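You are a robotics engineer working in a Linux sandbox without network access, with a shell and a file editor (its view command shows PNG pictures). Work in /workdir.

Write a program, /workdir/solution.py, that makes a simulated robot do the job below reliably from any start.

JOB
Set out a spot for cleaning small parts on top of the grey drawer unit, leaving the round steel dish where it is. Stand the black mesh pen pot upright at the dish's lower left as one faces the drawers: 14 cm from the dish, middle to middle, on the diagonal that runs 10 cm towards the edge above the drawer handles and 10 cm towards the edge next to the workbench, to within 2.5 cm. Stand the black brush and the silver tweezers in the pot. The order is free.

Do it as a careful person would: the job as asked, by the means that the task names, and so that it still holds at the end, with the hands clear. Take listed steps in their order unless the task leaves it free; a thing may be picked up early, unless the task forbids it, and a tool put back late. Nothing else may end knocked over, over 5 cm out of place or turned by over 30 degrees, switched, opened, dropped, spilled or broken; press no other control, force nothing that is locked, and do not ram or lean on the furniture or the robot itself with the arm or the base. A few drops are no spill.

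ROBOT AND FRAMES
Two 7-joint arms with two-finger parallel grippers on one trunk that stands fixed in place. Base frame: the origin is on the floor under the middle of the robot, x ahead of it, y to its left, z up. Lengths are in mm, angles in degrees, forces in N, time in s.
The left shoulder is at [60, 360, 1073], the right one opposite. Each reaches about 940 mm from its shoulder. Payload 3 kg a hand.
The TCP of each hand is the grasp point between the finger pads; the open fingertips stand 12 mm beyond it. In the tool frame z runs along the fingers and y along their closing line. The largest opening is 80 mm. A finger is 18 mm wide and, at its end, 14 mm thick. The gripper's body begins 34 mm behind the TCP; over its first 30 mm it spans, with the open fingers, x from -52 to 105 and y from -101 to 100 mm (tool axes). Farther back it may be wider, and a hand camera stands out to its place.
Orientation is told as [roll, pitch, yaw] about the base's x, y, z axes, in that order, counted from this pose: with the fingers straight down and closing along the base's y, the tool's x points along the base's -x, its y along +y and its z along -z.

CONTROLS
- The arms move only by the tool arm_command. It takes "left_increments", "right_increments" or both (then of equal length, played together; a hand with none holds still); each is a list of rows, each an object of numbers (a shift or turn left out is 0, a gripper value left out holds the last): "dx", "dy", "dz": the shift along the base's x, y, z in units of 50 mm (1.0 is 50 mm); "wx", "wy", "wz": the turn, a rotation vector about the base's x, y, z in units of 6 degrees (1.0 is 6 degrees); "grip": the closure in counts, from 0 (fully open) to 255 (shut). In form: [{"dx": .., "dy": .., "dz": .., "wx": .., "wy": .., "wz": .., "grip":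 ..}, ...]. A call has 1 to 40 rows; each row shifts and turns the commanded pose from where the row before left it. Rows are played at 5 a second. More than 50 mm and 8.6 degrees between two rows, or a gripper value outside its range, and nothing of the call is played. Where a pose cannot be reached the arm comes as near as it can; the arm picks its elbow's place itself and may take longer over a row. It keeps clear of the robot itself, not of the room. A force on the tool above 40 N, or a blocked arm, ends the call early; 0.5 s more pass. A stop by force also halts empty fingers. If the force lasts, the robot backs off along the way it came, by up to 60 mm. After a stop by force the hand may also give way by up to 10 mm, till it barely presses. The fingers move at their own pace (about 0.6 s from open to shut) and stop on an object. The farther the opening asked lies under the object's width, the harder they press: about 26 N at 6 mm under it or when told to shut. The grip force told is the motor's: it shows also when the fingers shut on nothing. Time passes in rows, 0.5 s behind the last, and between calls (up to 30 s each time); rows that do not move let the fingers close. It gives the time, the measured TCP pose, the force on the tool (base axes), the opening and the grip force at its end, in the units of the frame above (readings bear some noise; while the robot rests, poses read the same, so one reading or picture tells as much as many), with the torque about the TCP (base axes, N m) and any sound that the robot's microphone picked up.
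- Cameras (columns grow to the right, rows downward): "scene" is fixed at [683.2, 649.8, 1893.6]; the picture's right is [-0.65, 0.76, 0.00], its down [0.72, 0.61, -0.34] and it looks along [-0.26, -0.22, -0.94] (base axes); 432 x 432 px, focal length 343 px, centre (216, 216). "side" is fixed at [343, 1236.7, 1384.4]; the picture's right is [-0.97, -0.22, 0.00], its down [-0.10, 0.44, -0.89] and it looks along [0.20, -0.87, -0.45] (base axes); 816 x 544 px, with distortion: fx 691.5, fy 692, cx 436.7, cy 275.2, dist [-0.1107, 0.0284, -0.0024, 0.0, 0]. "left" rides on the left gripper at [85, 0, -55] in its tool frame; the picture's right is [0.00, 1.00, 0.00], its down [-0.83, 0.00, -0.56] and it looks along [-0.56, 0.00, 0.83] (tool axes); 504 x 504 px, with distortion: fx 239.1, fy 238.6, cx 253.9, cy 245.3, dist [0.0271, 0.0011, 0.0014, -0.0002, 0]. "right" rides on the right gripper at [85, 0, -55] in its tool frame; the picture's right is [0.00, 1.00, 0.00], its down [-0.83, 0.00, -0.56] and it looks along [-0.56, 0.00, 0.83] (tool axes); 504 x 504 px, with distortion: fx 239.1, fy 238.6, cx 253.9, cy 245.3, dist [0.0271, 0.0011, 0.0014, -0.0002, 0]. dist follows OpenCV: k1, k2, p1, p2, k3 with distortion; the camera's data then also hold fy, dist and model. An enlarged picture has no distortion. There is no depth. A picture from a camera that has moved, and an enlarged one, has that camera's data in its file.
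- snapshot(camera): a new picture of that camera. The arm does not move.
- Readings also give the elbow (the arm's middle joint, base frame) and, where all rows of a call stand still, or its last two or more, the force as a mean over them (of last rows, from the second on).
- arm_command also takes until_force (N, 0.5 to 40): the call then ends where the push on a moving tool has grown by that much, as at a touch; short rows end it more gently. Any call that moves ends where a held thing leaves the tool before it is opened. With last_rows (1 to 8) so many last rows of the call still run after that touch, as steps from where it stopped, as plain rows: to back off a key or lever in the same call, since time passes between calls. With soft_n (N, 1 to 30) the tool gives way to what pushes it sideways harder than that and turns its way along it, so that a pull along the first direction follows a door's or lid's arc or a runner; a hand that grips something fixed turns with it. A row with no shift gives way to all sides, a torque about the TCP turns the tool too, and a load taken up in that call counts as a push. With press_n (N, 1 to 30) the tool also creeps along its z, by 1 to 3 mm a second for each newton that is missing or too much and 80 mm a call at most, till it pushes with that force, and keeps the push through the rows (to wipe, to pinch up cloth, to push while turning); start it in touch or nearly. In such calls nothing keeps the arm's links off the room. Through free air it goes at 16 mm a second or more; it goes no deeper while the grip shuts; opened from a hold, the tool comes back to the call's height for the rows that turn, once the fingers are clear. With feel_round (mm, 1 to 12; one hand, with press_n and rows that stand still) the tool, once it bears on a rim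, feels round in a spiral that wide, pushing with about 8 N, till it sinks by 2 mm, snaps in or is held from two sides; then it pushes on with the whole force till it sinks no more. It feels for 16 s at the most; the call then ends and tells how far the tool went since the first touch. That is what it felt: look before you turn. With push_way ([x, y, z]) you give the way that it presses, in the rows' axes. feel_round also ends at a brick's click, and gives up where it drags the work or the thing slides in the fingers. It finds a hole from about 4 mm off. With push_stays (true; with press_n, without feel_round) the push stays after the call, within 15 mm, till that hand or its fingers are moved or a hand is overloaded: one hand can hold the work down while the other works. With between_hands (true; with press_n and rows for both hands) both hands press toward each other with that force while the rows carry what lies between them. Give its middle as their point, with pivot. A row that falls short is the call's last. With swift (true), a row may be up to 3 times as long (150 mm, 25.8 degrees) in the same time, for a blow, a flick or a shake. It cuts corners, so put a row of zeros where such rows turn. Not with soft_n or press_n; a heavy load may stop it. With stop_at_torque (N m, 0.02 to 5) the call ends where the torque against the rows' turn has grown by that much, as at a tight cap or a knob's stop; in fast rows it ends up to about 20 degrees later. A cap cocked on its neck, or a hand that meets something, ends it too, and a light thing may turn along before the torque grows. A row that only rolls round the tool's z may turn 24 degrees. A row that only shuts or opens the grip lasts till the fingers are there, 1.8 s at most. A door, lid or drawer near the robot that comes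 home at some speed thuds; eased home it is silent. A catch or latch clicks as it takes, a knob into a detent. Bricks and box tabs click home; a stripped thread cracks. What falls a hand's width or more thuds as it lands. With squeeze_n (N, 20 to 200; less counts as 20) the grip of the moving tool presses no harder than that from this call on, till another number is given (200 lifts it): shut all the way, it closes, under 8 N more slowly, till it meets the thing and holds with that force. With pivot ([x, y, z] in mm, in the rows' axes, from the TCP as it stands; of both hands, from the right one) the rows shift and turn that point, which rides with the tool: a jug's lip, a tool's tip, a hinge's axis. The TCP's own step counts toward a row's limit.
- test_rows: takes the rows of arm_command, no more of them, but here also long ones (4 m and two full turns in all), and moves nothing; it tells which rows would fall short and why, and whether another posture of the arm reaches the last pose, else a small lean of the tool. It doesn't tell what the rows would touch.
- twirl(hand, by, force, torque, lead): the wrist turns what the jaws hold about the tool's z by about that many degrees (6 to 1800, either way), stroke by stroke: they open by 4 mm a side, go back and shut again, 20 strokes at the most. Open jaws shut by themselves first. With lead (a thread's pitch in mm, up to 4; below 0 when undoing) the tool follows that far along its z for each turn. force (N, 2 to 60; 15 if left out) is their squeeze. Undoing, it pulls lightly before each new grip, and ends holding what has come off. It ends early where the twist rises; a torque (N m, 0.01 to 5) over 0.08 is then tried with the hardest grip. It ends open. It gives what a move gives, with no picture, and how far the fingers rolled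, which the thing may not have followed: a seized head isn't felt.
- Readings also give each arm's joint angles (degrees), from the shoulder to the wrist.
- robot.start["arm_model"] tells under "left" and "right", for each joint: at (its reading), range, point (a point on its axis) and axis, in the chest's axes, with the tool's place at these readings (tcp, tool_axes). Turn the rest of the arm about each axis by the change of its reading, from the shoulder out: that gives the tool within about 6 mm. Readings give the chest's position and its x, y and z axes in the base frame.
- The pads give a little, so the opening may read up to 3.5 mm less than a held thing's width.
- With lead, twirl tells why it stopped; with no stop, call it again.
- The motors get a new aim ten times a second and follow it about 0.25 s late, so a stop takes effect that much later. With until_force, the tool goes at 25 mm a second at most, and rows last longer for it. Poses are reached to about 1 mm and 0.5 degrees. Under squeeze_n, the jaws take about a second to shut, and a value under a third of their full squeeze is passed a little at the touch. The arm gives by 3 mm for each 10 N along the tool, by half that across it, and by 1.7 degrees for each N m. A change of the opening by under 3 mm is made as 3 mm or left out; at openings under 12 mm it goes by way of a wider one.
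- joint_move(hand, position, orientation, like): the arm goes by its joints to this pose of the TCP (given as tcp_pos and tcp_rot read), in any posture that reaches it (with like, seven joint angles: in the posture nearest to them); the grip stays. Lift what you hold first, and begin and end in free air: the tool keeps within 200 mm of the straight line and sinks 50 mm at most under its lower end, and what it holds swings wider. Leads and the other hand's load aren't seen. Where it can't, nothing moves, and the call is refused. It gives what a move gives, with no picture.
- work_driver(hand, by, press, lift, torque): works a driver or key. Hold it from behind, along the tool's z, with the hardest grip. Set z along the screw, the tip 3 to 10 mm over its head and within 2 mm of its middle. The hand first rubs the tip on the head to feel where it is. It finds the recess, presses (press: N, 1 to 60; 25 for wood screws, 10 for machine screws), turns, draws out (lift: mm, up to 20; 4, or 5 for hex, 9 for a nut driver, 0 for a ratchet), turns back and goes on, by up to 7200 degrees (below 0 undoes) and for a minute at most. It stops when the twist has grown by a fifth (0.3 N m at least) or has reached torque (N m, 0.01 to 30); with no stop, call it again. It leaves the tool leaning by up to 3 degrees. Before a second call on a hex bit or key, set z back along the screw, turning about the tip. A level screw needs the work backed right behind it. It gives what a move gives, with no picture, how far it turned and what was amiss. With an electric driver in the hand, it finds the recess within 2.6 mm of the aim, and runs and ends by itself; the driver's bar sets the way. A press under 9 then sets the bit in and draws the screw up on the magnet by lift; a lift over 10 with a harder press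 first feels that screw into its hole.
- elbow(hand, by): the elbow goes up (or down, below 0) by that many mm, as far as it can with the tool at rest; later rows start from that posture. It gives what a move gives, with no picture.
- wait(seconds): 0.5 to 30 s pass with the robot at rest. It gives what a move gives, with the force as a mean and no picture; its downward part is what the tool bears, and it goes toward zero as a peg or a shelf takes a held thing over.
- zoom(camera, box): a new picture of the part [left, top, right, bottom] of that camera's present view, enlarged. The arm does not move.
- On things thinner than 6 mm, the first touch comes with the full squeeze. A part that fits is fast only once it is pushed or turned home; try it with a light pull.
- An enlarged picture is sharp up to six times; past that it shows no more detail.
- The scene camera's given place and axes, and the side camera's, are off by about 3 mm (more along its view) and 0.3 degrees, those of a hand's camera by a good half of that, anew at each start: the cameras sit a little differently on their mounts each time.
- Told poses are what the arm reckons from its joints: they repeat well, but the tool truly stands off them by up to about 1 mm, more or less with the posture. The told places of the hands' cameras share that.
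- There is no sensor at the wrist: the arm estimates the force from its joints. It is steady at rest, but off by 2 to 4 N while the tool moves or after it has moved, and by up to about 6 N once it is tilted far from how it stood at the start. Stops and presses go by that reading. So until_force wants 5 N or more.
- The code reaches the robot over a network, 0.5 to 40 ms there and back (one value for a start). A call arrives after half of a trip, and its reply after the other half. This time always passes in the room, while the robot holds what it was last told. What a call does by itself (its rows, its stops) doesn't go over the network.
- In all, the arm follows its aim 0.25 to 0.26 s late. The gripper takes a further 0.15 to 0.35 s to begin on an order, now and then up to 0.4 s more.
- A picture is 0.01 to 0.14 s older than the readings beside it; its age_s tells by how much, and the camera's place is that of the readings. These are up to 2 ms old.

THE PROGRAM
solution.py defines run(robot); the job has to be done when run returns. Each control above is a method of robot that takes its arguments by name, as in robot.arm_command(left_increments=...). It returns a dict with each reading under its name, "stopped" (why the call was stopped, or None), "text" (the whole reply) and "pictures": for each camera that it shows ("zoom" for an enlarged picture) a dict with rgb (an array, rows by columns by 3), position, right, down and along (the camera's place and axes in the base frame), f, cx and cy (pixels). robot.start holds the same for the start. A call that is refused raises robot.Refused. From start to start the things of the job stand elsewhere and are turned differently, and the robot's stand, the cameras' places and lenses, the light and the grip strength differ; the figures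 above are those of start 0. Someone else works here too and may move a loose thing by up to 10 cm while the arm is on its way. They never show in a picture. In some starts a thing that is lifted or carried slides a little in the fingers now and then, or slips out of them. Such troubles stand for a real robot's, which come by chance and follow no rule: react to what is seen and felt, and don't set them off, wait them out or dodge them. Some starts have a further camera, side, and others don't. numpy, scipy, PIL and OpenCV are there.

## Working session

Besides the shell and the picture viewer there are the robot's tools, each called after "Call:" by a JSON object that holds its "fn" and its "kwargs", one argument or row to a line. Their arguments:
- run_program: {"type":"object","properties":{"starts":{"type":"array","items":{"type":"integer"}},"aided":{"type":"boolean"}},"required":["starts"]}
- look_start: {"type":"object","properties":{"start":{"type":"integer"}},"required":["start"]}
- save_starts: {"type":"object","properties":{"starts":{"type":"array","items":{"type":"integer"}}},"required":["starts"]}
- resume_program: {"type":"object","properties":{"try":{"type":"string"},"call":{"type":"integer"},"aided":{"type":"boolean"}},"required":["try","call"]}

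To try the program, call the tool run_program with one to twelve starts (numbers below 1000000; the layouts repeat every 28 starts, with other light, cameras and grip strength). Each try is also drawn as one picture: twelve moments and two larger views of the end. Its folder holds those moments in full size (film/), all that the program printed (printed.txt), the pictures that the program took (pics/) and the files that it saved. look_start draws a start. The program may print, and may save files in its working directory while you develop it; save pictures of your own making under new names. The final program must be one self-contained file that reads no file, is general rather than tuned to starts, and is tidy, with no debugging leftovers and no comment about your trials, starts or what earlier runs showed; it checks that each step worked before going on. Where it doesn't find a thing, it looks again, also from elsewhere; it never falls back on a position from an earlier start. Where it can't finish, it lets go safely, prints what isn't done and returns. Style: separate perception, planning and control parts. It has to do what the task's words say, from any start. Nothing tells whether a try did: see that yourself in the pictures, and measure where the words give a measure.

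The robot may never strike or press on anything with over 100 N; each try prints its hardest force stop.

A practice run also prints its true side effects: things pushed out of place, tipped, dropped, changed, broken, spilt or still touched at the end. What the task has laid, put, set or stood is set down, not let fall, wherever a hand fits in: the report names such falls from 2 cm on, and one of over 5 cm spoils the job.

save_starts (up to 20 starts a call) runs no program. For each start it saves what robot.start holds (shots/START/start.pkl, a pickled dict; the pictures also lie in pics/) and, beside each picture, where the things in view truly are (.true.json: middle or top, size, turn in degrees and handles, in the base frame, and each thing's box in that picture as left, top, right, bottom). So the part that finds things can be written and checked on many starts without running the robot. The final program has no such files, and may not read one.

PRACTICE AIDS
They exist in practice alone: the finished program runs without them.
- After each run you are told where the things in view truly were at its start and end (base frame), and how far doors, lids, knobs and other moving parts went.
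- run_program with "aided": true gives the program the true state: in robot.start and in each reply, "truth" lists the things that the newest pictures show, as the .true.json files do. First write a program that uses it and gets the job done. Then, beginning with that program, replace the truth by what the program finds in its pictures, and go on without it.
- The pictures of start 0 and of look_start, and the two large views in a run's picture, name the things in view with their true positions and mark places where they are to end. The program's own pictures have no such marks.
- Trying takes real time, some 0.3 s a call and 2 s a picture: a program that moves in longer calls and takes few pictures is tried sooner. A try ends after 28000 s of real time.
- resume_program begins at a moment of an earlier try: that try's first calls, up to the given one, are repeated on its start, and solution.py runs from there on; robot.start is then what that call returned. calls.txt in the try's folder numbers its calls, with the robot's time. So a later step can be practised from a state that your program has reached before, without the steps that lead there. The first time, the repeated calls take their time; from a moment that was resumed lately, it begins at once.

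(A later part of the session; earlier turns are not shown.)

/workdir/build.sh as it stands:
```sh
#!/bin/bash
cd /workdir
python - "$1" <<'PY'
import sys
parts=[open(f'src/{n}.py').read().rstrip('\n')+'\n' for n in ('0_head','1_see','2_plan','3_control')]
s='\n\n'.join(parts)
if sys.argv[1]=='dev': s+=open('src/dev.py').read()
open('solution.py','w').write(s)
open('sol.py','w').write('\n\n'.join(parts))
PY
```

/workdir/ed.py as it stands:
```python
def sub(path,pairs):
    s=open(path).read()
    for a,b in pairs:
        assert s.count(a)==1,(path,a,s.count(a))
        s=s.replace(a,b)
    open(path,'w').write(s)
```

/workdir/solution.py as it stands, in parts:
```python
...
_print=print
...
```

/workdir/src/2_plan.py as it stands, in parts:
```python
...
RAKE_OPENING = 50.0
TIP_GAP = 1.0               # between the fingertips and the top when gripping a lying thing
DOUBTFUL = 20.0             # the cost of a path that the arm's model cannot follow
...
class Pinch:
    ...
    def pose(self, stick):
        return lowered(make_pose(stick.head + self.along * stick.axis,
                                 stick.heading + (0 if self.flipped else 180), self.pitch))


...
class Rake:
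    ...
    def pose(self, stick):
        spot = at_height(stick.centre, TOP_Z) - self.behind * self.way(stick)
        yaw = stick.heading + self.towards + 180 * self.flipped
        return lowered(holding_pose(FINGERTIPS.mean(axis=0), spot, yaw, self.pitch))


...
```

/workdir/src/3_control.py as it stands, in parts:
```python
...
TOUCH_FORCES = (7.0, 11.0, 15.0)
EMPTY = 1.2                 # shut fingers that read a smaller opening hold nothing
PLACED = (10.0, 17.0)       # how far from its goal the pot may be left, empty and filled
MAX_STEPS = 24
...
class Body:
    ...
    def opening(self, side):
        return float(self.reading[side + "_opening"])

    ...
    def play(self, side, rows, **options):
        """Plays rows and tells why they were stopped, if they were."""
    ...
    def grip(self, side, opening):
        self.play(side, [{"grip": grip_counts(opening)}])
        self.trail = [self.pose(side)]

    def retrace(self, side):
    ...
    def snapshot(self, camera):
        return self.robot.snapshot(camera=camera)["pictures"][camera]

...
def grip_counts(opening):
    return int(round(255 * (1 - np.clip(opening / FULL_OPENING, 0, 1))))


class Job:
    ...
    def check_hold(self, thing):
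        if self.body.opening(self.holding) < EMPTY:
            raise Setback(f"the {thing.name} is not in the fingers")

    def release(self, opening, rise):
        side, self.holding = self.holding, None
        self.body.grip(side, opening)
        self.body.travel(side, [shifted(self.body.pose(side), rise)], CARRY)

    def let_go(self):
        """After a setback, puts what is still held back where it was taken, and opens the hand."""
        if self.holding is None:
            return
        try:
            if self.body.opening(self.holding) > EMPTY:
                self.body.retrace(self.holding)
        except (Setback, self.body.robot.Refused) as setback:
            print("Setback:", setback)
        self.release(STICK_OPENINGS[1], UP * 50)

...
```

```bash
cd /workdir && python - <<'EOF'
from ed import sub
sub('src/2_plan.py',[('TIP_GAP = 1.0 ','TIP_GAP = 1.8 ')])
sub('src/3_control.py',[
('''EMPTY = 1.2                 # shut fingers that read a smaller opening hold nothing
''','''HOLDING = (1.2, 22.0)       # shut fingers with an opening outside this range hold nothing
'''),
('''        self.play(side, [{"grip": grip_counts(opening)}])
        self.trail = [self.pose(side)]
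''','''        """Opens or shuts the fingers, a little higher if their tips catch on the top."""
        if self.play(side, [{"grip": grip_counts(opening)}]):
            self.play(side, [{"dz": 1.5 / 50}, {}, {"grip": grip_counts(opening)}])
        self.trail = [self.pose(side)]

    def holds(self, side):
        return HOLDING[0] < self.opening(side) < HOLDING[1]
'''),
('''        if self.body.opening(self.holding) < EMPTY:''','''        if not self.body.holds(self.holding):'''),
('''            if self.body.opening(self.holding) > EMPTY:''','''            if self.body.holds(self.holding):'''),
('''        self.body.grip(side, opening)
''','''        self.body.grip(side, max(opening, self.body.opening(side) + 8))
'''),
])
EOF
./build.sh dev; awk '$2>118 && $2<128' runs/006_start1/calls.txt | tr '\n' ';'
cat >> solution.py <<'EOF'
_R=run
def run(robot):
    robot.start=dict(robot.start)
    robot.start.setdefault('pictures',{})
    _print(list(robot.start.keys()))
    for c in ('scene','left','right'): robot.start['pictures'][c]=robot.snapshot(camera=c)['pictures'][c]
    _R(robot)
EOF
```

```text
94 119.5 s arm_command;95 120.6 s arm_command;96 121.5 s arm_command;97 121.5 s test_rows;98 126.1 s arm_command;99 126.1 s zoom;100 126.1 s zoom;101 126.2 s zoom;102 126.3 s zoom;103 126.9 s zoom;
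```

```bash
cd /workdir && cat build.sh && wc -l src/*.py && tail -30 solution.py && cat src/0_head.py
```

```text
#!/bin/bash
cd /workdir
python - "$1" <<'PY'
import sys
parts=[open(f'src/{n}.py').read().rstrip('\n')+'\n' for n in ('0_head','1_see','2_plan','3_control')]
s='\n\n'.join(parts)
if sys.argv[1]=='dev': s+=open('src/dev.py').read()
open('solution.py','w').write(s)
open('sol.py','w').write('\n\n'.join(parts))
PY
  329 src/0_head.py
  397 src/1_see.py
  472 src/2_plan.py
  384 src/3_control.py
  246 src/3_control_dbg.py
   67 src/dev.py
   42 src/truth_eyes.py
 1937 total
_pi=Job.pick
def _pick(self,*a):
    self._load=_pi(self,*a); return self._load
Job.pick=_pick
_us=Job.usable
def _u(self,plans,limit=np.inf):
    p=_us(self,plans,limit); print(f' plans S{_state(self)}',len(plans),[(q.side[0],round(float(q.cost),2)) for q in plans[:4]],'->',None if p is None else ([i for i,q in enumerate(plans) if q is p],p.choice),'cpu',round(_tm.process_time(),1)); return p
Job.usable=_u
def _step(name):
    f=getattr(Job,name)
    def g(self,*a):
        print(' STEP',name,[getattr(x,'name',None) or (np.round(x).tolist() if isinstance(x,np.ndarray) else '') for x in a]); return f(self,*a)
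    setattr(Job,name,g)
for _n in ('move_pot','stand_in_pot','lay_handier','rake_free','survey'): _step(_n)
_run=run
def run(robot):
    try: _run(robot)
    except Exception:
        print('CRASH',_tb.format_exc()[-900:])
    finally:
        for r in _RECS:
            r['pic']=dict(r['pic']); r['pic']['rgb']=cv2.imencode('.png',r['pic']['rgb'])[1]
        _pk.dump(dict(start={k:v for k,v in robot.start.items() if k!='pictures'},recs=_RECS,states=_STATES),open('recs.pkl','wb'))
_R=run
def run(robot):
    robot.start=dict(robot.start)
    robot.start.setdefault('pictures',{})
    _print(list(robot.start.keys()))
    for c in ('scene','left','right'): robot.start['pictures'][c]=robot.snapshot(camera=c)['pictures'][c]
    _R(robot)
"""Stand the pen pot beside the steel dish, then stand the tweezers and the brush in it.

Perception finds the unit's top and the things on it by matching their shapes in pictures.
Planning rates whole hand paths for reach and clearance. Control plays the chosen paths,
checks each step and repeats what did not work. Lengths are in mm, angles in degrees.
"""
from collections import Counter
from copy import copy
from dataclasses import dataclass, field, replace
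from functools import cache, partial
from itertools import product

import cv2
import numpy as np
from scipy import ndimage, optimize
from scipy.spatial.transform import Rotation

# ------------------------------------------------------------------------------------------
# The things and the job
# ------------------------------------------------------------------------------------------

TOP_Z = 800.0
TOP_HALF = np.array([300.0, 260.0])         # half depth and half width of the unit's top
WALL_GAP = 15.0                             # at least this much lies between the top and the wall
BENCH_GEAR_Z = TOP_Z + 200.0                # equipment on the workbench reaches this high
DISH_FLOOR_RADIUS, POT_WALL_RADIUS = 54.0, 38.0
POT_FLOOR_Z, POT_BAND_Z = TOP_Z + 7.0, TOP_Z + 12.0
GOAL_OFFSET = np.array([100.0, 100.0])      # from the dish: towards the handles, towards the bench
GOAL_TOLERANCE = 25.0
UP = np.array([0.0, 0.0, 1.0])


@dataclass(frozen=True)
class Round:
    """A round thing that stands on the top."""
    name: str
    radius: float
    rim_z: float


@dataclass(frozen=True)
class Kind:
    """A long thin thing that is to stand in the pot."""
    name: str
    length: float
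    width: float
    height: float
    grip_at: float                          # from the end that goes up
    release: float                          # the opening that lets go of that end


DISH = Round("dish", 64.0, TOP_Z + 30.0)
POT = Round("pot", 40.0, TOP_Z + 98.0)
TWEEZERS = Kind("tweezers", 120.0, 10.0, 6.0, 16.0, 14.0)
BRUSH = Kind("brush", 126.0, 13.0, 19.0, 16.0, 20.0)
KINDS = (TWEEZERS, BRUSH)


@dataclass
class Stick:
    """The tweezers or the brush, from the end that goes up (joint, bristles) to the other."""
    kind: Kind
    head: np.ndarray
    foot: np.ndarray

    @classmethod
    def lying(cls, kind, centre, heading):
        middle, half = at_height(centre, TOP_Z + 3.0), direction(heading) * kind.length / 2
        return cls(kind, middle - half, middle + half)

    @property
    def centre(self):
        return (self.head + self.foot)[:2] / 2

    @property
    def axis(self):
        return (self.foot - self.head) / np.linalg.norm(self.foot - self.head)

    @property
    def heading(self):
        return bearing(self.axis)

    def points(self, count=9):
        return np.linspace(self.head, self.foot, count)

    def pointing_like(self, other):
        return self if self.axis @ other.axis >= 0 else Stick(self.kind, self.foot, self.head)

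    def __add__(self, shift):
        return Stick(self.kind, self.head + at_height(shift, 0), self.foot + at_height(shift, 0))


@dataclass
class Top:
    """The unit's top. Its own coordinates run towards the handles and towards the bench."""
    centre: np.ndarray
    heading: float

    @property
    def axes(self):
        return direction(np.array([self.heading, self.heading - 90]))[:, :2]

    def local(self, points):
        return (np.asarray(points)[..., :2] - self.centre) @ self.axes.T

    def base(self, local):
        return self.centre + np.asarray(local) @ self.axes

    def inset(self, points):
        """How far the points lie inside the top's edge."""
        return (TOP_HALF - np.abs(self.local(points))).min(axis=-1)


@dataclass
class World:
    """What is known of the things at present."""
    top: Top
    gear: object                                # distance from the equipment on the bench
    places: dict = field(default_factory=dict)  # Round -> its middle, Kind -> Stick on the top
    potted: dict = field(default_factory=dict)  # Kind -> Stick, relative to the pot's axis

    @property
    def dish(self):
        return self.places.get(DISH)

    @property
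    def pot(self):
        return self.places.get(POT)

    @property
    def goal(self):
        return self.dish + GOAL_OFFSET @ self.top.axes

    @property
    def lying(self):
        return [self.places[kind] for kind in KINDS if kind in self.places]

    @property
    def standing(self):
        return [stick + self.pot for stick in self.potted.values()]

    def outlines(self, but):
        """Sets of points whose hulls cover the things in a picture, one thing left out."""
        ring, parts = direction(np.arange(0.0, 360, 20)), []
        for thing, place in self.places.items():
            if thing is but:
                continue
            if thing in KINDS:
                ends = product((place.head, place.foot), (TOP_Z, TOP_Z + thing.height))
                parts.append(np.vstack([at_height(end, z) + 12 * ring for end, z in ends]))
            else:
                parts.append(np.vstack([at_height(place, z) + (thing.radius + 3) * ring
                                        for z in (TOP_Z, thing.rim_z)]))
        return parts


def middle_of(place):
    return place.centre if isinstance(place, Stick) else place


def direction(heading):
    angle = np.radians(heading)
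    return np.stack([np.cos(angle), np.sin(angle), np.zeros_like(angle)], axis=-1)


def bearing(vector):
    return float(np.degrees(np.arctan2(vector[1], vector[0])))


def wrap(angle):
    return (angle + 180.0) % 360.0 - 180.0


def at_height(points, z):
    flat = np.asarray(points, float)[..., :2]
    return np.concatenate([flat, np.full(flat.shape[:-1] + (1,), float(z))], axis=-1)


def distance(a, b):
    return np.linalg.norm(np.asarray(a)[..., :2] - np.asarray(b)[..., :2], axis=-1)


def segment_distance(points, start, end):
    span = end - start
    share = np.clip((points - start) @ span / max(span @ span, 1e-9), 0, 1)
    return np.linalg.norm(points - start - share[..., None] * span, axis=-1)


# ------------------------------------------------------------------------------------------
# The robot's geometry. A pose is [x, y, z, yaw, tilt, pitch]: pitch is about the closing
# line (above 0 lifts the hand camera), tilt is about the level line across it.
# ------------------------------------------------------------------------------------------

SIDES = ("left", "right")
FINGERS_DOWN = np.diag([-1.0, 1.0, -1.0])
FULL_OPENING = 80.0
FINGERTIPS = np.array([[-9.0, 0.0, 12.0], [9.0, 0.0, 12.0]])      # the corners of their ends
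HAND_CAMERA = np.array([85.0, 0.0, -55.0])

# Balls [x, y, z, radius] in the tool frame that cover the hand, its camera and the wrist.
HAND_BALLS = np.array(
    [[x, y, -40, 6] for x in (-15, 15) for y in np.linspace(-95, 95, 9)]
    + [[0, y, -72, 30] for y in (-72, -36, 0, 36, 72)]
    + [[-47, y, z, 5] for y in (-11, 11) for z in (-48, -74)]
    + [[55, 0, -80, 9], [94, 0, -62, 22], [0, -72, -115, 32], [0, 72, -120, 36]]
    + [[0, 0, z, 52] for z in (-140, -200, -260)], float)


def finger_balls(opening):
    return np.array([[x, side * (opening / 2 + out), z, 4]
                     for side in (-1, 1) for x in (-5, 5)
                     for out, z in ((4, 8), (10, 8), (10, -8), (22, -28))], float)


def tool_axes(poses):
    poses = np.asarray(poses, float)
    turn = Rotation.from_euler("ZXY", poses[..., 3:].reshape(-1, 3), degrees=True)
    return (turn.as_matrix() @ FINGERS_DOWN).reshape(poses.shape[:-1] + (3, 3))


def to_base(poses, points):
    """Points that ride with the tool, in the base frame, for each of the poses."""
    poses = np.asarray(poses, float)
    return poses[..., None, :3] + points @ np.swapaxes(tool_axes(poses), -1, -2)


def to_tool(pose, points):
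    return (points - pose[:3]) @ tool_axes(pose)


def make_pose(position, yaw, pitch=0.0, tilt=0.0):
    return np.array([*position, yaw, tilt, pitch], float)


def shifted(poses, by):
    moved = np.array(poses, float)
    moved[..., :3] += by
    return moved


class Chain:
    """Kinematics of one arm, for many postures at once."""

    def __init__(self, model, chest, chest_axes):
        axes = np.array(chest_axes, float)
        self.rest = np.array(model["at"], float)
        self.limits = np.array(model["range"], float)
        self.points = np.array(model["point"]) @ axes + chest
        self.axes = np.array(model["axis"]) @ axes
        self.axes /= np.linalg.norm(self.axes, axis=1, keepdims=True)
        self.tcp = np.array(model["tcp"]) @ axes + chest
        self.tool = (np.array(model["tool_axes"]) @ axes).T
        self.skews = np.array([np.cross(np.eye(3), axis) for axis in self.axes])
        self.shoulder = self.points[0]
        self.mirror = np.sign(self.axes[0, 2])      # the arms are mirror images of each other

    def forward(self, joints):
        """The TCP, the tool's axes, and each joint's point and axis."""
        angles = np.radians(joints - self.rest)[..., None, None]
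        turns = np.eye(3) + np.sin(angles) * self.skews \
            + (1 - np.cos(angles)) * (self.skews @ self.skews)
        links = np.diff(np.vstack([self.points, self.tcp]), axis=0)
        frame, point = np.eye(3), np.tile(self.shoulder, (len(joints), 1))
        points, axes = [], []
        for i in range(7):
            frame = frame @ turns[:, i]
            points.append(point)
            axes.append(frame @ self.axes[i])
            point = point + frame @ links[i]
        return point, frame @ self.tool, np.stack(points, 1), np.stack(axes, 1)

    def follow(self, joints, position, axes, rounds=3):
        """The least change of the joints that gives these tool poses, and what is missed."""
        lever = 200.0
        for _ in range(rounds):
            tcp, tool, points, spin = self.forward(joints)
            twist = np.cross(tool, axes, axis=1).sum(axis=2) / 2
            error = np.hstack([position - tcp, lever * twist])
            jacobian = np.concatenate([np.cross(spin, tcp[:, None] - points), lever * spin], 2)
            normal = np.swapaxes(jacobian, 1, 2) @ jacobian + 25.0 * np.eye(6)
            step = jacobian @ np.linalg.solve(normal, error[..., None])
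            joints = joints + np.clip(np.degrees(step[..., 0]), -20, 20)
        return joints, np.linalg.norm(error, axis=1), self.link_centres(points, spin)

    def link_centres(self, points, axes):
        """Centres of the balls (LINK_RADII) that cover the arm from the wrist to the shoulder."""
        shoulder, elbow, wrist = points[:, 0], points[:, 3], points[:, 4]
        back = axes[:, 4] * np.sign(((elbow - wrist) * axes[:, 4]).sum(axis=1, keepdims=True))
        forearm = [wrist + along * back + self.mirror * aside * axes[:, 5] for along, aside in
                   ((0, 0), (0, 84), (70, 86), (140, 72), (210, 35), (290, 0), (370, 0))]
        upper = [elbow + 55 * axes[:, 3], elbow - 55 * axes[:, 3], (2 * elbow + shoulder) / 3,
                 (elbow + 2 * shoulder) / 3, shoulder, shoulder - 150 * UP, shoulder - 280 * UP]
        return np.stack(forearm + upper, axis=1)


LINK_RADII = np.array([58, 55, 48, 48, 58, 62, 65, 68, 68, 80, 80, 110, 80, 100], float)
MOVING_LINKS = 9            # the balls of the forearm and the elbow come first


@dataclass
class ArmState:
    chain: Chain
    pose: np.ndarray
    joints: np.ndarray
    opening: float

    def balls(self):
        """Balls [x, y, z, radius] in the base frame that cover the whole arm."""
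        links = self.chain.link_centres(*self.chain.forward(self.joints[None])[2:])[0]
        hand = np.vstack([HAND_BALLS, finger_balls(self.opening)])
        return np.vstack([np.column_stack([links, LINK_RADII]),
                          np.column_stack([to_base(self.pose, hand[:, :3]), hand[:, 3]])])

    def outlines(self):
        """Sets of points in the base frame whose hulls cover the arm in a picture."""
        links = self.chain.link_centres(*self.chain.forward(self.joints[None])[2:])[0]
        spokes = np.array([p for p in product((-1, 0, 1), repeat=3) if any(p)], float)
        spokes /= np.linalg.norm(spokes, axis=1, keepdims=True)
        balls = links[:, None] + (LINK_RADII + 8)[:, None, None] * spokes
        half = self.opening / 2
        boxes = [((-32, 32), (-105, 105), (-130, -36)), ((-58, 58), (-58, 58), (-270, -100))]
        for side in (-1, 1):
            boxes += [((-10, 10), (side * half, side * (half + 15)), (-12, 13)),
                      ((-11, 11), (side * (half + 6), side * (half + 34)), (-40, -10))]
        parts = [to_base(self.pose, np.array(list(product(*(np.linspace(*span, 5) for span in box)))))
                 for box in boxes]
        return parts + [np.vstack(pair) for pair in zip(balls, balls[1:])]
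```

```bash
cd /workdir && cat src/3_control.py && cat src/dev.py
```

```text
# ------------------------------------------------------------------------------------------
# Control
# ------------------------------------------------------------------------------------------

FAST, CARRY, SLOW, FEEL = (45.0, 8.0), (25.0, 6.0), (12.0, 3.0), (2.0, 1.0)    # mm, degrees a row
MAX_ROWS = 40
TOUCH_FORCES = (7.0, 11.0, 15.0)
HOLDING = (1.2, 22.0)       # shut fingers with an opening outside this range hold nothing
PLACED = (10.0, 17.0)       # how far from its goal the pot may be left, empty and filled
MAX_STEPS = 24


class Setback(Exception):
    """A step did not work; the job goes on from a new look at the things."""


class Body:
    """The robot's arms and cameras, with their latest readings."""

    def __init__(self, robot):
        self.robot = robot
        self.reading = start = robot.start
        self.chains = {side: Chain(start["arm_model"][side], start["chest position"],
                                   start["chest axes"]) for side in SIDES}
        self.trail = []                     # the poses passed since the last grip

    def pose(self, side):
        turn = Rotation.from_euler("xyz", self.reading[side + "_tcp_rot"], degrees=True)
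        return np.array([*self.reading[side + "_tcp_pos"], *turn.as_euler("ZXY", degrees=True)])

    def opening(self, side):
        return float(self.reading[side + "_opening"])

    def arms(self):
        return {side: ArmState(self.chains[side], self.pose(side),
                               np.array(self.reading[side + "_joint angles"], float),
                               self.opening(side)) for side in SIDES}

    def path(self, side, waypoints, pace):
        """The poses from the present one through the waypoints, a row apart."""
        start, waypoints = self.pose(side), np.array(waypoints, float)
        waypoints[:, 3] -= 360 * np.round((waypoints[0, 3] - start[3]) / 360)
        corners = np.vstack([start, waypoints])
        distinct = np.abs(np.diff(corners, axis=0)).max(axis=1) > 0.05
        distinct[-1] = True
        return np.vstack([start, subdivide(corners[np.append(True, distinct)], *pace)])

    @staticmethod
    def rows(poses):
        axes = tool_axes(poses)
        turns = Rotation.from_matrix(axes[1:] @ np.swapaxes(axes[:-1], 1, 2)).as_rotvec(degrees=True)
        steps = np.hstack([np.diff(poses[:, :3], axis=0) / 50, turns / 6])
        return [dict(zip(("dx", "dy", "dz", "wx", "wy", "wz"), map(float, step))) for step in steps]

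    def reaches(self, side, waypoints):
        rows = self.rows(self.path(side, waypoints, (110.0, 25.0)))
        try:
            return "every row is in reach" in self.robot.test_rows(**{side + "_increments": rows})["text"]
        except self.robot.Refused:
            return False

    def play(self, side, rows, **options):
        """Plays rows and tells why they were stopped, if they were."""
        for first in range(0, len(rows), MAX_ROWS):
            self.reading = self.robot.arm_command(
                **{side + "_increments": rows[first:first + MAX_ROWS]}, **options)
            if self.reading["stopped"]:
                return self.reading["stopped"]
        return None

    def travel(self, side, waypoints, pace, opening=None, **options):
        """Goes through the waypoints, and tells why it was stopped and how far short it is."""
        poses = self.path(side, waypoints, pace)
        rows = self.rows(poses)
        if opening is not None:
            rows[0]["grip"] = grip_counts(opening)
        stopped = self.play(side, rows, **options)
        offsets = poses - self.pose(side)
        offsets[:, 3] = wrap(offsets[:, 3])
        self.trail += list(poses[1:np.linalg.norm(offsets, axis=1).argmin() + 1])
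        return stopped, float(np.linalg.norm(offsets[-1, :3]))

    def move(self, side, waypoints, pace=FAST, opening=None):
        """Moves through free air; it is a setback if the hand does not arrive."""
        stopped, short = self.travel(side, waypoints, pace, opening)
        if stopped or short > 8:
            raise Setback(f"the {side} hand did not arrive ({stopped or 'it fell short'})")

    def rise(self, side, by, pace=CARRY):
        self.move(side, [shifted(self.pose(side), UP * by)], pace)

    def feel(self, side, target, slack=2.5, pace=FEEL):
        """Moves gently to the target or to a touch, and tells how far short it stopped.

        Friction in the joints can pass for a light touch, so an early one is tried more firmly.
        """
        for force in TOUCH_FORCES:
            stopped, short = self.travel(side, [target], pace, until_force=force)
            if not stopped or short < slack:
                break
        return short

    def grip(self, side, opening):
        """Opens or shuts the fingers, a little higher if their tips catch on the top."""
        if self.play(side, [{"grip": grip_counts(opening)}]):
            self.play(side, [{"dz": 1.5 / 50}, {}, {"grip": grip_counts(opening)}])
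        self.trail = [self.pose(side)]

    def holds(self, side):
        return HOLDING[0] < self.opening(side) < HOLDING[1]

    def retrace(self, side):
        """Goes back along the way that the hand has come since its last grip."""
        way = np.array(self.trail[::-1])
        way[:, 3] = np.unwrap(way[:, 3], period=360)
        end = way[-1]
        way[:, 2] = np.maximum(way[:, 2], end[2] + 10)
        self.move(side, way, CARRY)
        self.feel(side, end)

    def snapshot(self, camera):
        return self.robot.snapshot(camera=camera)["pictures"][camera]

    def zoom(self, camera, box):
        return self.robot.zoom(camera=camera, box=[int(edge) for edge in box])["pictures"]["zoom"]


def grip_counts(opening):
    return int(round(255 * (1 - np.clip(opening / FULL_OPENING, 0, 1))))


class Job:
    """Does whatever step is still missing, looking anew before each one."""

    def __init__(self, robot):
        self.body = Body(robot)
        self.eyes = Eyes(self.body)
        self.world = None
        self.holding = None                 # the side that has a thing in its fingers
        self.handled = None                 # the stick that last left the top, and how it may stand
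        self.lost = set()
        self.failures = 0                   # steps in a row that did not work
        self.shifts = Counter()             # how often each thing was moved only to make room

    @property
    def planner(self):
        return Planner(self.world, self.body.arms(), 0.5 * max(self.failures - 1, 0))

    # -- the course of the job ---------------------------------------------------------

    def run(self):
        if self.find_room():
            for remaining in range(MAX_STEPS, -1, -1):
                try:
                    self.survey()
                    step = self.next_step()
                    if step is None or not remaining:
                        break
                    step()
                    self.failures = 0
                except (Setback, self.body.robot.Refused) as setback:
                    print("Setback:", setback)
                    self.failures += 1
                    self.let_go()
        for item in self.undone():
            print("Not done:", item)

    def next_step(self):
        world, planner = self.world, self.planner
        if world.pot is None or world.dish is None:
            return None
        if distance(world.pot, world.goal) > PLACED[bool(world.potted)]:
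            for stick in world.lying:
                if self.shifts[stick.kind] < 3 and planner.in_the_way(stick):
                    step = self.shifting(stick.kind)
                    if step:
                        return step
            return partial(self.move_pot, world.goal)
        for stick in world.lying:
            plan = self.usable(planner.head_pick(stick.kind), 2.5 + 2 * self.shifts[stick.kind])
            step = partial(self.stand_in_pot, stick.kind, plan) if plan else self.shifting(stick.kind)
            if step:
                return step
        if self.shifts[POT] < 2 and any(planner.in_the_way(stick) for stick in world.lying):
            self.shifts[POT] += 1
            return partial(self.move_pot, planner.spare_spot())
        return None

    def shifting(self, kind):
        """A step that brings a stick to a handier place, or None."""
        if self.shifts[kind] < 6:
            for step, plans in ((self.lay_handier, self.planner.any_pick),
                                (self.rake_free, self.planner.rake_start)):
                plan = self.usable(plans(kind))
                if plan:
                    return partial(step, kind, plan)
        return None

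    def undone(self):
        world = self.world
        if world is None:
            return ["the drawer unit was not found, so nothing was touched"]
        items = [f"the {thing.name} was not found" for thing in (DISH, POT) if thing not in world.places]
        if not items and distance(world.pot, world.goal) > GOAL_TOLERANCE:
            items.append(f"the pot is {distance(world.pot, world.goal):.0f} mm from its place")
        return items + [f"the {kind.name} could not be stood in the pot"
                        for kind in KINDS if kind not in world.potted]

    def usable(self, plans, limit=np.inf):
        """The best of the plans that the robot itself finds in reach."""
        for plan in plans[:10]:
            if plan.cost < limit and self.body.reaches(plan.side, np.vstack([plan.route, plan.work])):
                return plan
        return None

    def need(self, plans, purpose):
        plan = self.usable(plans)
        if plan is None:
            raise Setback(f"there is no clear way to {purpose}")
        return plan

    # -- looking -----------------------------------------------------------------------

    def find_room(self):
        """Finds the top, first as the arms stand and then with the arms drawn back."""
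        eyes, pictures = self.eyes, self.body.robot.start["pictures"]
        views = [eyes.view(pictures[camera]) for camera in ("scene", *SIDES)]
        self.world = eyes.find_room(views)
        if self.world is None:
            for side in SIDES:
                self.body.travel(side, [shifted(self.body.pose(side), [-80, 0, 60])], CARRY)
        else:
            self.park()
        views = [eyes.snapshot(camera) for camera in ("scene", *SIDES)] + views
        self.world = eyes.find_room(views) or self.world
        return self.world is not None

    def park(self):
        """Draws both arms back from the top, as far as there is a way."""
        body = self.body
        for side, attempt in product(SIDES, range(3)):
            if np.abs(body.pose(side) - PARK[side]).max() > 60:
                plan = self.usable(self.planner.park(side))
                if plan:
                    body.travel(side, plan.route, FAST)
                else:
                    body.travel(side, [shifted(body.pose(side), UP * 70)], CARRY)

    def survey(self):
        """Finds everything anew: from above, and what is not seen there with a hand camera."""
        eyes, world = self.eyes, self.world
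        self.park()
        before, eyes.mouth = eyes.mouth, None
        missing = eyes.survey(world, (DISH, POT))
        filled_up = before is not None and eyes.mouth is not None \
            and changed_area(before, eyes.mouth) > 80
        sticks = [kind for kind in (BRUSH, TWEEZERS) if kind not in {*world.potted, *self.lost}]
        missing += eyes.survey(world, sticks)
        if self.handled and self.handled.kind in missing and filled_up:
            world.potted[self.handled.kind] = self.handled
            missing.remove(self.handled.kind)
        self.handled = None
        for spot in product((150, -130), (-130, 130)):
            plan = missing and self.usable(self.planner.look(world.top.base(spot)))
            if plan:
                self.body.move(plan.side, plan.route)
                missing = eyes.search(plan.side, world, missing, world.top.base(spot))
                self.park()
        self.lost.update(missing)

    # -- gripping and letting go -------------------------------------------------------

    def approach(self, thing, plan):
        """Closes in on a thing while the hand camera corrects the way; gives the thing's place."""
        body, world, side, grip = self.body, self.world, plan.side, plan.choice
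        body.move(side, plan.route, opening=grip.opening)
        for height in (35.0 if thing is POT else 22.0, 0.0, None):
            if not self.eyes.refine(side, world, thing):
                raise Setback(f"the {thing.name} is no longer where it was")
            if height is None:
                break
            pose = grip.pose(world.places[thing])
            if np.isinf(self.planner.hand_cost(pose[None], grip.opening, ignore={thing} - {POT})):
                raise Setback(f"there is no room for the fingers at the {thing.name}")
            if height:
                body.move(side, [shifted(pose, UP * height)], CARRY)
            elif body.feel(side, pose) > 2.5:
                raise Setback(f"the fingers met something over the {thing.name}")
            place = world.places[thing]
        return place

    def pick(self, thing, plan):
        """Takes hold of a thing, and gives the balls that cover it in the tool frame."""
        place = self.approach(thing, plan)
        self.body.grip(plan.side, 0)
        self.holding = plan.side
        self.check_hold(thing)
        return (pot_load if thing is POT else stick_load)(self.body.pose(plan.side), place)

    def check_hold(self, thing):
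        if not self.body.holds(self.holding):
            raise Setback(f"the {thing.name} is not in the fingers")

    def release(self, opening, rise):
        side, self.holding = self.holding, None
        self.body.grip(side, max(opening, self.body.opening(side) + 8))
        self.body.travel(side, [shifted(self.body.pose(side), rise)], CARRY)

    def let_go(self):
        """After a setback, puts what is still held back where it was taken, and opens the hand."""
        if self.holding is None:
            return
        try:
            if self.body.holds(self.holding):
                self.body.retrace(self.holding)
        except (Setback, self.body.robot.Refused) as setback:
            print("Setback:", setback)
        self.release(STICK_OPENINGS[1], UP * 50)

    # -- the steps ---------------------------------------------------------------------

    def move_pot(self, target):
        body, world = self.body, self.world
        plan = self.need(self.planner.pot_pick(target), "the pot's rim")
        side, from_dish = plan.side, target - world.dish
        load = self.pick(POT, plan)
        self.eyes.glance(world, DISH)
        plan = self.need(self.planner.pot_carry(side, load, world.dish + from_dish), "carry the pot")
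        turn = Rotation.from_euler("z", plan.work[-1, 3] - body.pose(side)[3], degrees=True)
        body.move(side, plan.route[:1], SLOW)
        body.move(side, plan.route[1:], CARRY)
        self.check_hold(POT)
        body.feel(side, shifted(plan.work[-1], -2 * UP), 5.0)      # sooner if it has slid down
        world.places[POT] = world.dish + from_dish
        world.potted = {kind: Stick(kind, turn.apply(stick.head), turn.apply(stick.foot))
                        for kind, stick in world.potted.items()}
        self.release(RIM_OPENING - 6, UP * 70)

    def stand_in_pot(self, kind, plan):
        body, world, side = self.body, self.world, plan.side
        load = self.pick(kind, plan)
        plan = self.need(self.planner.insertions(side, kind, load), "the pot's mouth")
        self.handled = settled(kind, plan.work[-1], load, world.pot)
        body.rise(side, 25, SLOW)
        body.move(side, np.vstack([plan.route, plan.work[1]]), CARRY)
        self.check_hold(kind)
        pot = self.eyes.rim_below(side, world)
        if pot is None:
            raise Setback("the pot is no longer where it was")
        gate, end = shifted(plan.work[1:], at_height(pot - world.pot, 0))
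        world.places[POT] = pot
        body.move(side, [gate], SLOW)
        if body.feel(side, end, 8.0, (5.0, 1.0)) > 18:
            raise Setback(f"the {kind.name} met something in the pot")
        self.check_hold(kind)
        del world.places[kind]
        self.release(kind.release, UP * 20 - 50 * tool_axes(end)[:, 2])

    def lay_handier(self, kind, plan):
        body, side = self.body, plan.side
        load = self.pick(kind, plan)
        plan = self.need(self.planner.lay_down(side, kind, load), f"lay the {kind.name} down")
        body.rise(side, 25, SLOW)
        body.move(side, np.vstack([plan.route, shifted(plan.work[-1], UP * 12)]), CARRY)
        self.check_hold(kind)
        body.feel(side, plan.work[-1])
        self.shifts[kind] += 1
        self.world.places[kind] = Stick(kind, *to_base(plan.work[-1], load[[0, -1], :3]))
        self.release(STICK_OPENINGS[1], UP * 60)

    def rake_free(self, kind, plan):
        body, side = self.body, plan.side
        self.approach(kind, plan)
        plan = self.need(self.planner.rake(side, kind, plan.choice), f"draw the {kind.name} free")
        self.shifts[kind] += 1
        self.world.places[kind] = plan.choice
        body.feel(side, plan.work[-1], pace=(5.0, 1.0))
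        back = (plan.route[0] - plan.work[-1])[:3]
        body.move(side, [shifted(body.pose(side), 15 * back / np.linalg.norm(back) + UP * rise)
                         for rise in (5, 60)], SLOW)


def run(robot):
    Job(robot).run()


_LOG=open('log.txt','w')
_print=print
def print(*a):
    _print(*a,file=_LOG,flush=True)
    if str(a[0])[:1] not in ' ': _print(*a)
import pickle as _pk, time as _tm, traceback as _tb
_RECS=[]
def _rec(body,cam,zoom,pic):
    _RECS.append(dict(cam=cam,zoom=zoom,pic=pic,reading={k:v for k,v in body.reading.items() if k not in('pictures','text','truth','arm_model')}))
    print(f'  pic#{len(_RECS)-1} {cam}{" zoom" if zoom else ""}')
    return pic
_sn,_zo=Body.snapshot,Body.zoom
Body.snapshot=lambda s,c:_rec(s,c,False,_sn(s,c))
Body.zoom=lambda s,c,b:_rec(s,c,True,_zo(s,c,b))
def _fmt(p):
    if p is None: return 'None'
    if isinstance(p,Stick): return f'c={np.round(p.centre,1).tolist()} h={p.heading:.1f}'
    if isinstance(p,Top): return f'c={np.round(p.centre,1).tolist()} h={p.heading:.1f}'
    return str(np.round(p,1).tolist())
def _wrap(name,label):
    f=globals()[name]
    def g(*a,**k):
        r=f(*a,**k); print(f'   {label(*a,**k)} {_fmt(r.place)} s={r.score:.2f}'); return r
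    globals()[name]=g
_wrap('find_stick',lambda v,k,t,n,r:f'{k.name} near {np.round(n).tolist()} r{r:.0f}:')
_wrap('find_round',lambda v,c,t,n,r,*x,**y:f'{c.__name__[:-9]} near {np.round(n).tolist()} r{r:.0f}:')
_wrap('find_top',lambda v:'top:')
_ca=changed_area
def changed_area(a,b):
    r=_ca(a,b); print('   mouth change',r); return r
_play=Body.play
def _p(self,side,rows,**o):
    s=_play(self,side,rows,**o); r=self.reading
    print(f" t={r['time']:.1f} {side[0]} n={len(rows)} {'UF' if o else ''} pose={np.round(self.pose(side),1).tolist()} q={np.round(r[side+'_joint angles']).astype(int).tolist()} F={r[side+'_ft_force']} open={r[side+'_opening']}", ('STOP '+s.split(';')[0].replace('the force on the tool changed by as much as was asked','TOUCH')) if s else '', [l for l in r['text'].split('\n') if 'sound' in l or 'short' in l] or '')
    return s
Body.play=_p
_STATES=[]
def _plain(p): return (p.head.copy(),p.foot.copy()) if isinstance(p,Stick) else np.array(p)
def _state(job):
    w=job.world
    _STATES.append(dict(top=(w.top.centre,w.top.heading),places={k.name:_plain(v) for k,v in w.places.items()},potted={k.name:_plain(v) for k,v in w.potted.items()},reading={k:v for k,v in job.body.reading.items() if k not in('pictures','text','truth','arm_model')},offset=job.eyes.offset,load=getattr(job,'_load',None)))
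    return len(_STATES)-1
_pi=Job.pick
def _pick(self,*a):
    self._load=_pi(self,*a); return self._load
Job.pick=_pick
_us=Job.usable
def _u(self,plans,limit=np.inf):
    p=_us(self,plans,limit); print(f' plans S{_state(self)}',len(plans),[(q.side[0],round(float(q.cost),2)) for q in plans[:4]],'->',None if p is None else ([i for i,q in enumerate(plans) if q is p],p.choice),'cpu',round(_tm.process_time(),1)); return p
Job.usable=_u
def _step(name):
    f=getattr(Job,name)
    def g(self,*a):
        print(' STEP',name,[getattr(x,'name',None) or (np.round(x).tolist() if isinstance(x,np.ndarray) else '') for x in a]); return f(self,*a)
    setattr(Job,name,g)
for _n in ('move_pot','stand_in_pot','lay_handier','rake_free','survey'): _step(_n)
_run=run
def run(robot):
    try: _run(robot)
    except Exception:
        print('CRASH',_tb.format_exc()[-900:])
    finally:
        for r in _RECS:
            r['pic']=dict(r['pic']); r['pic']['rgb']=cv2.imencode('.png',r['pic']['rgb'])[1]
        _pk.dump(dict(start={k:v for k,v in robot.start.items() if k!='pictures'},recs=_RECS,states=_STATES),open('recs.pkl','wb'))
```

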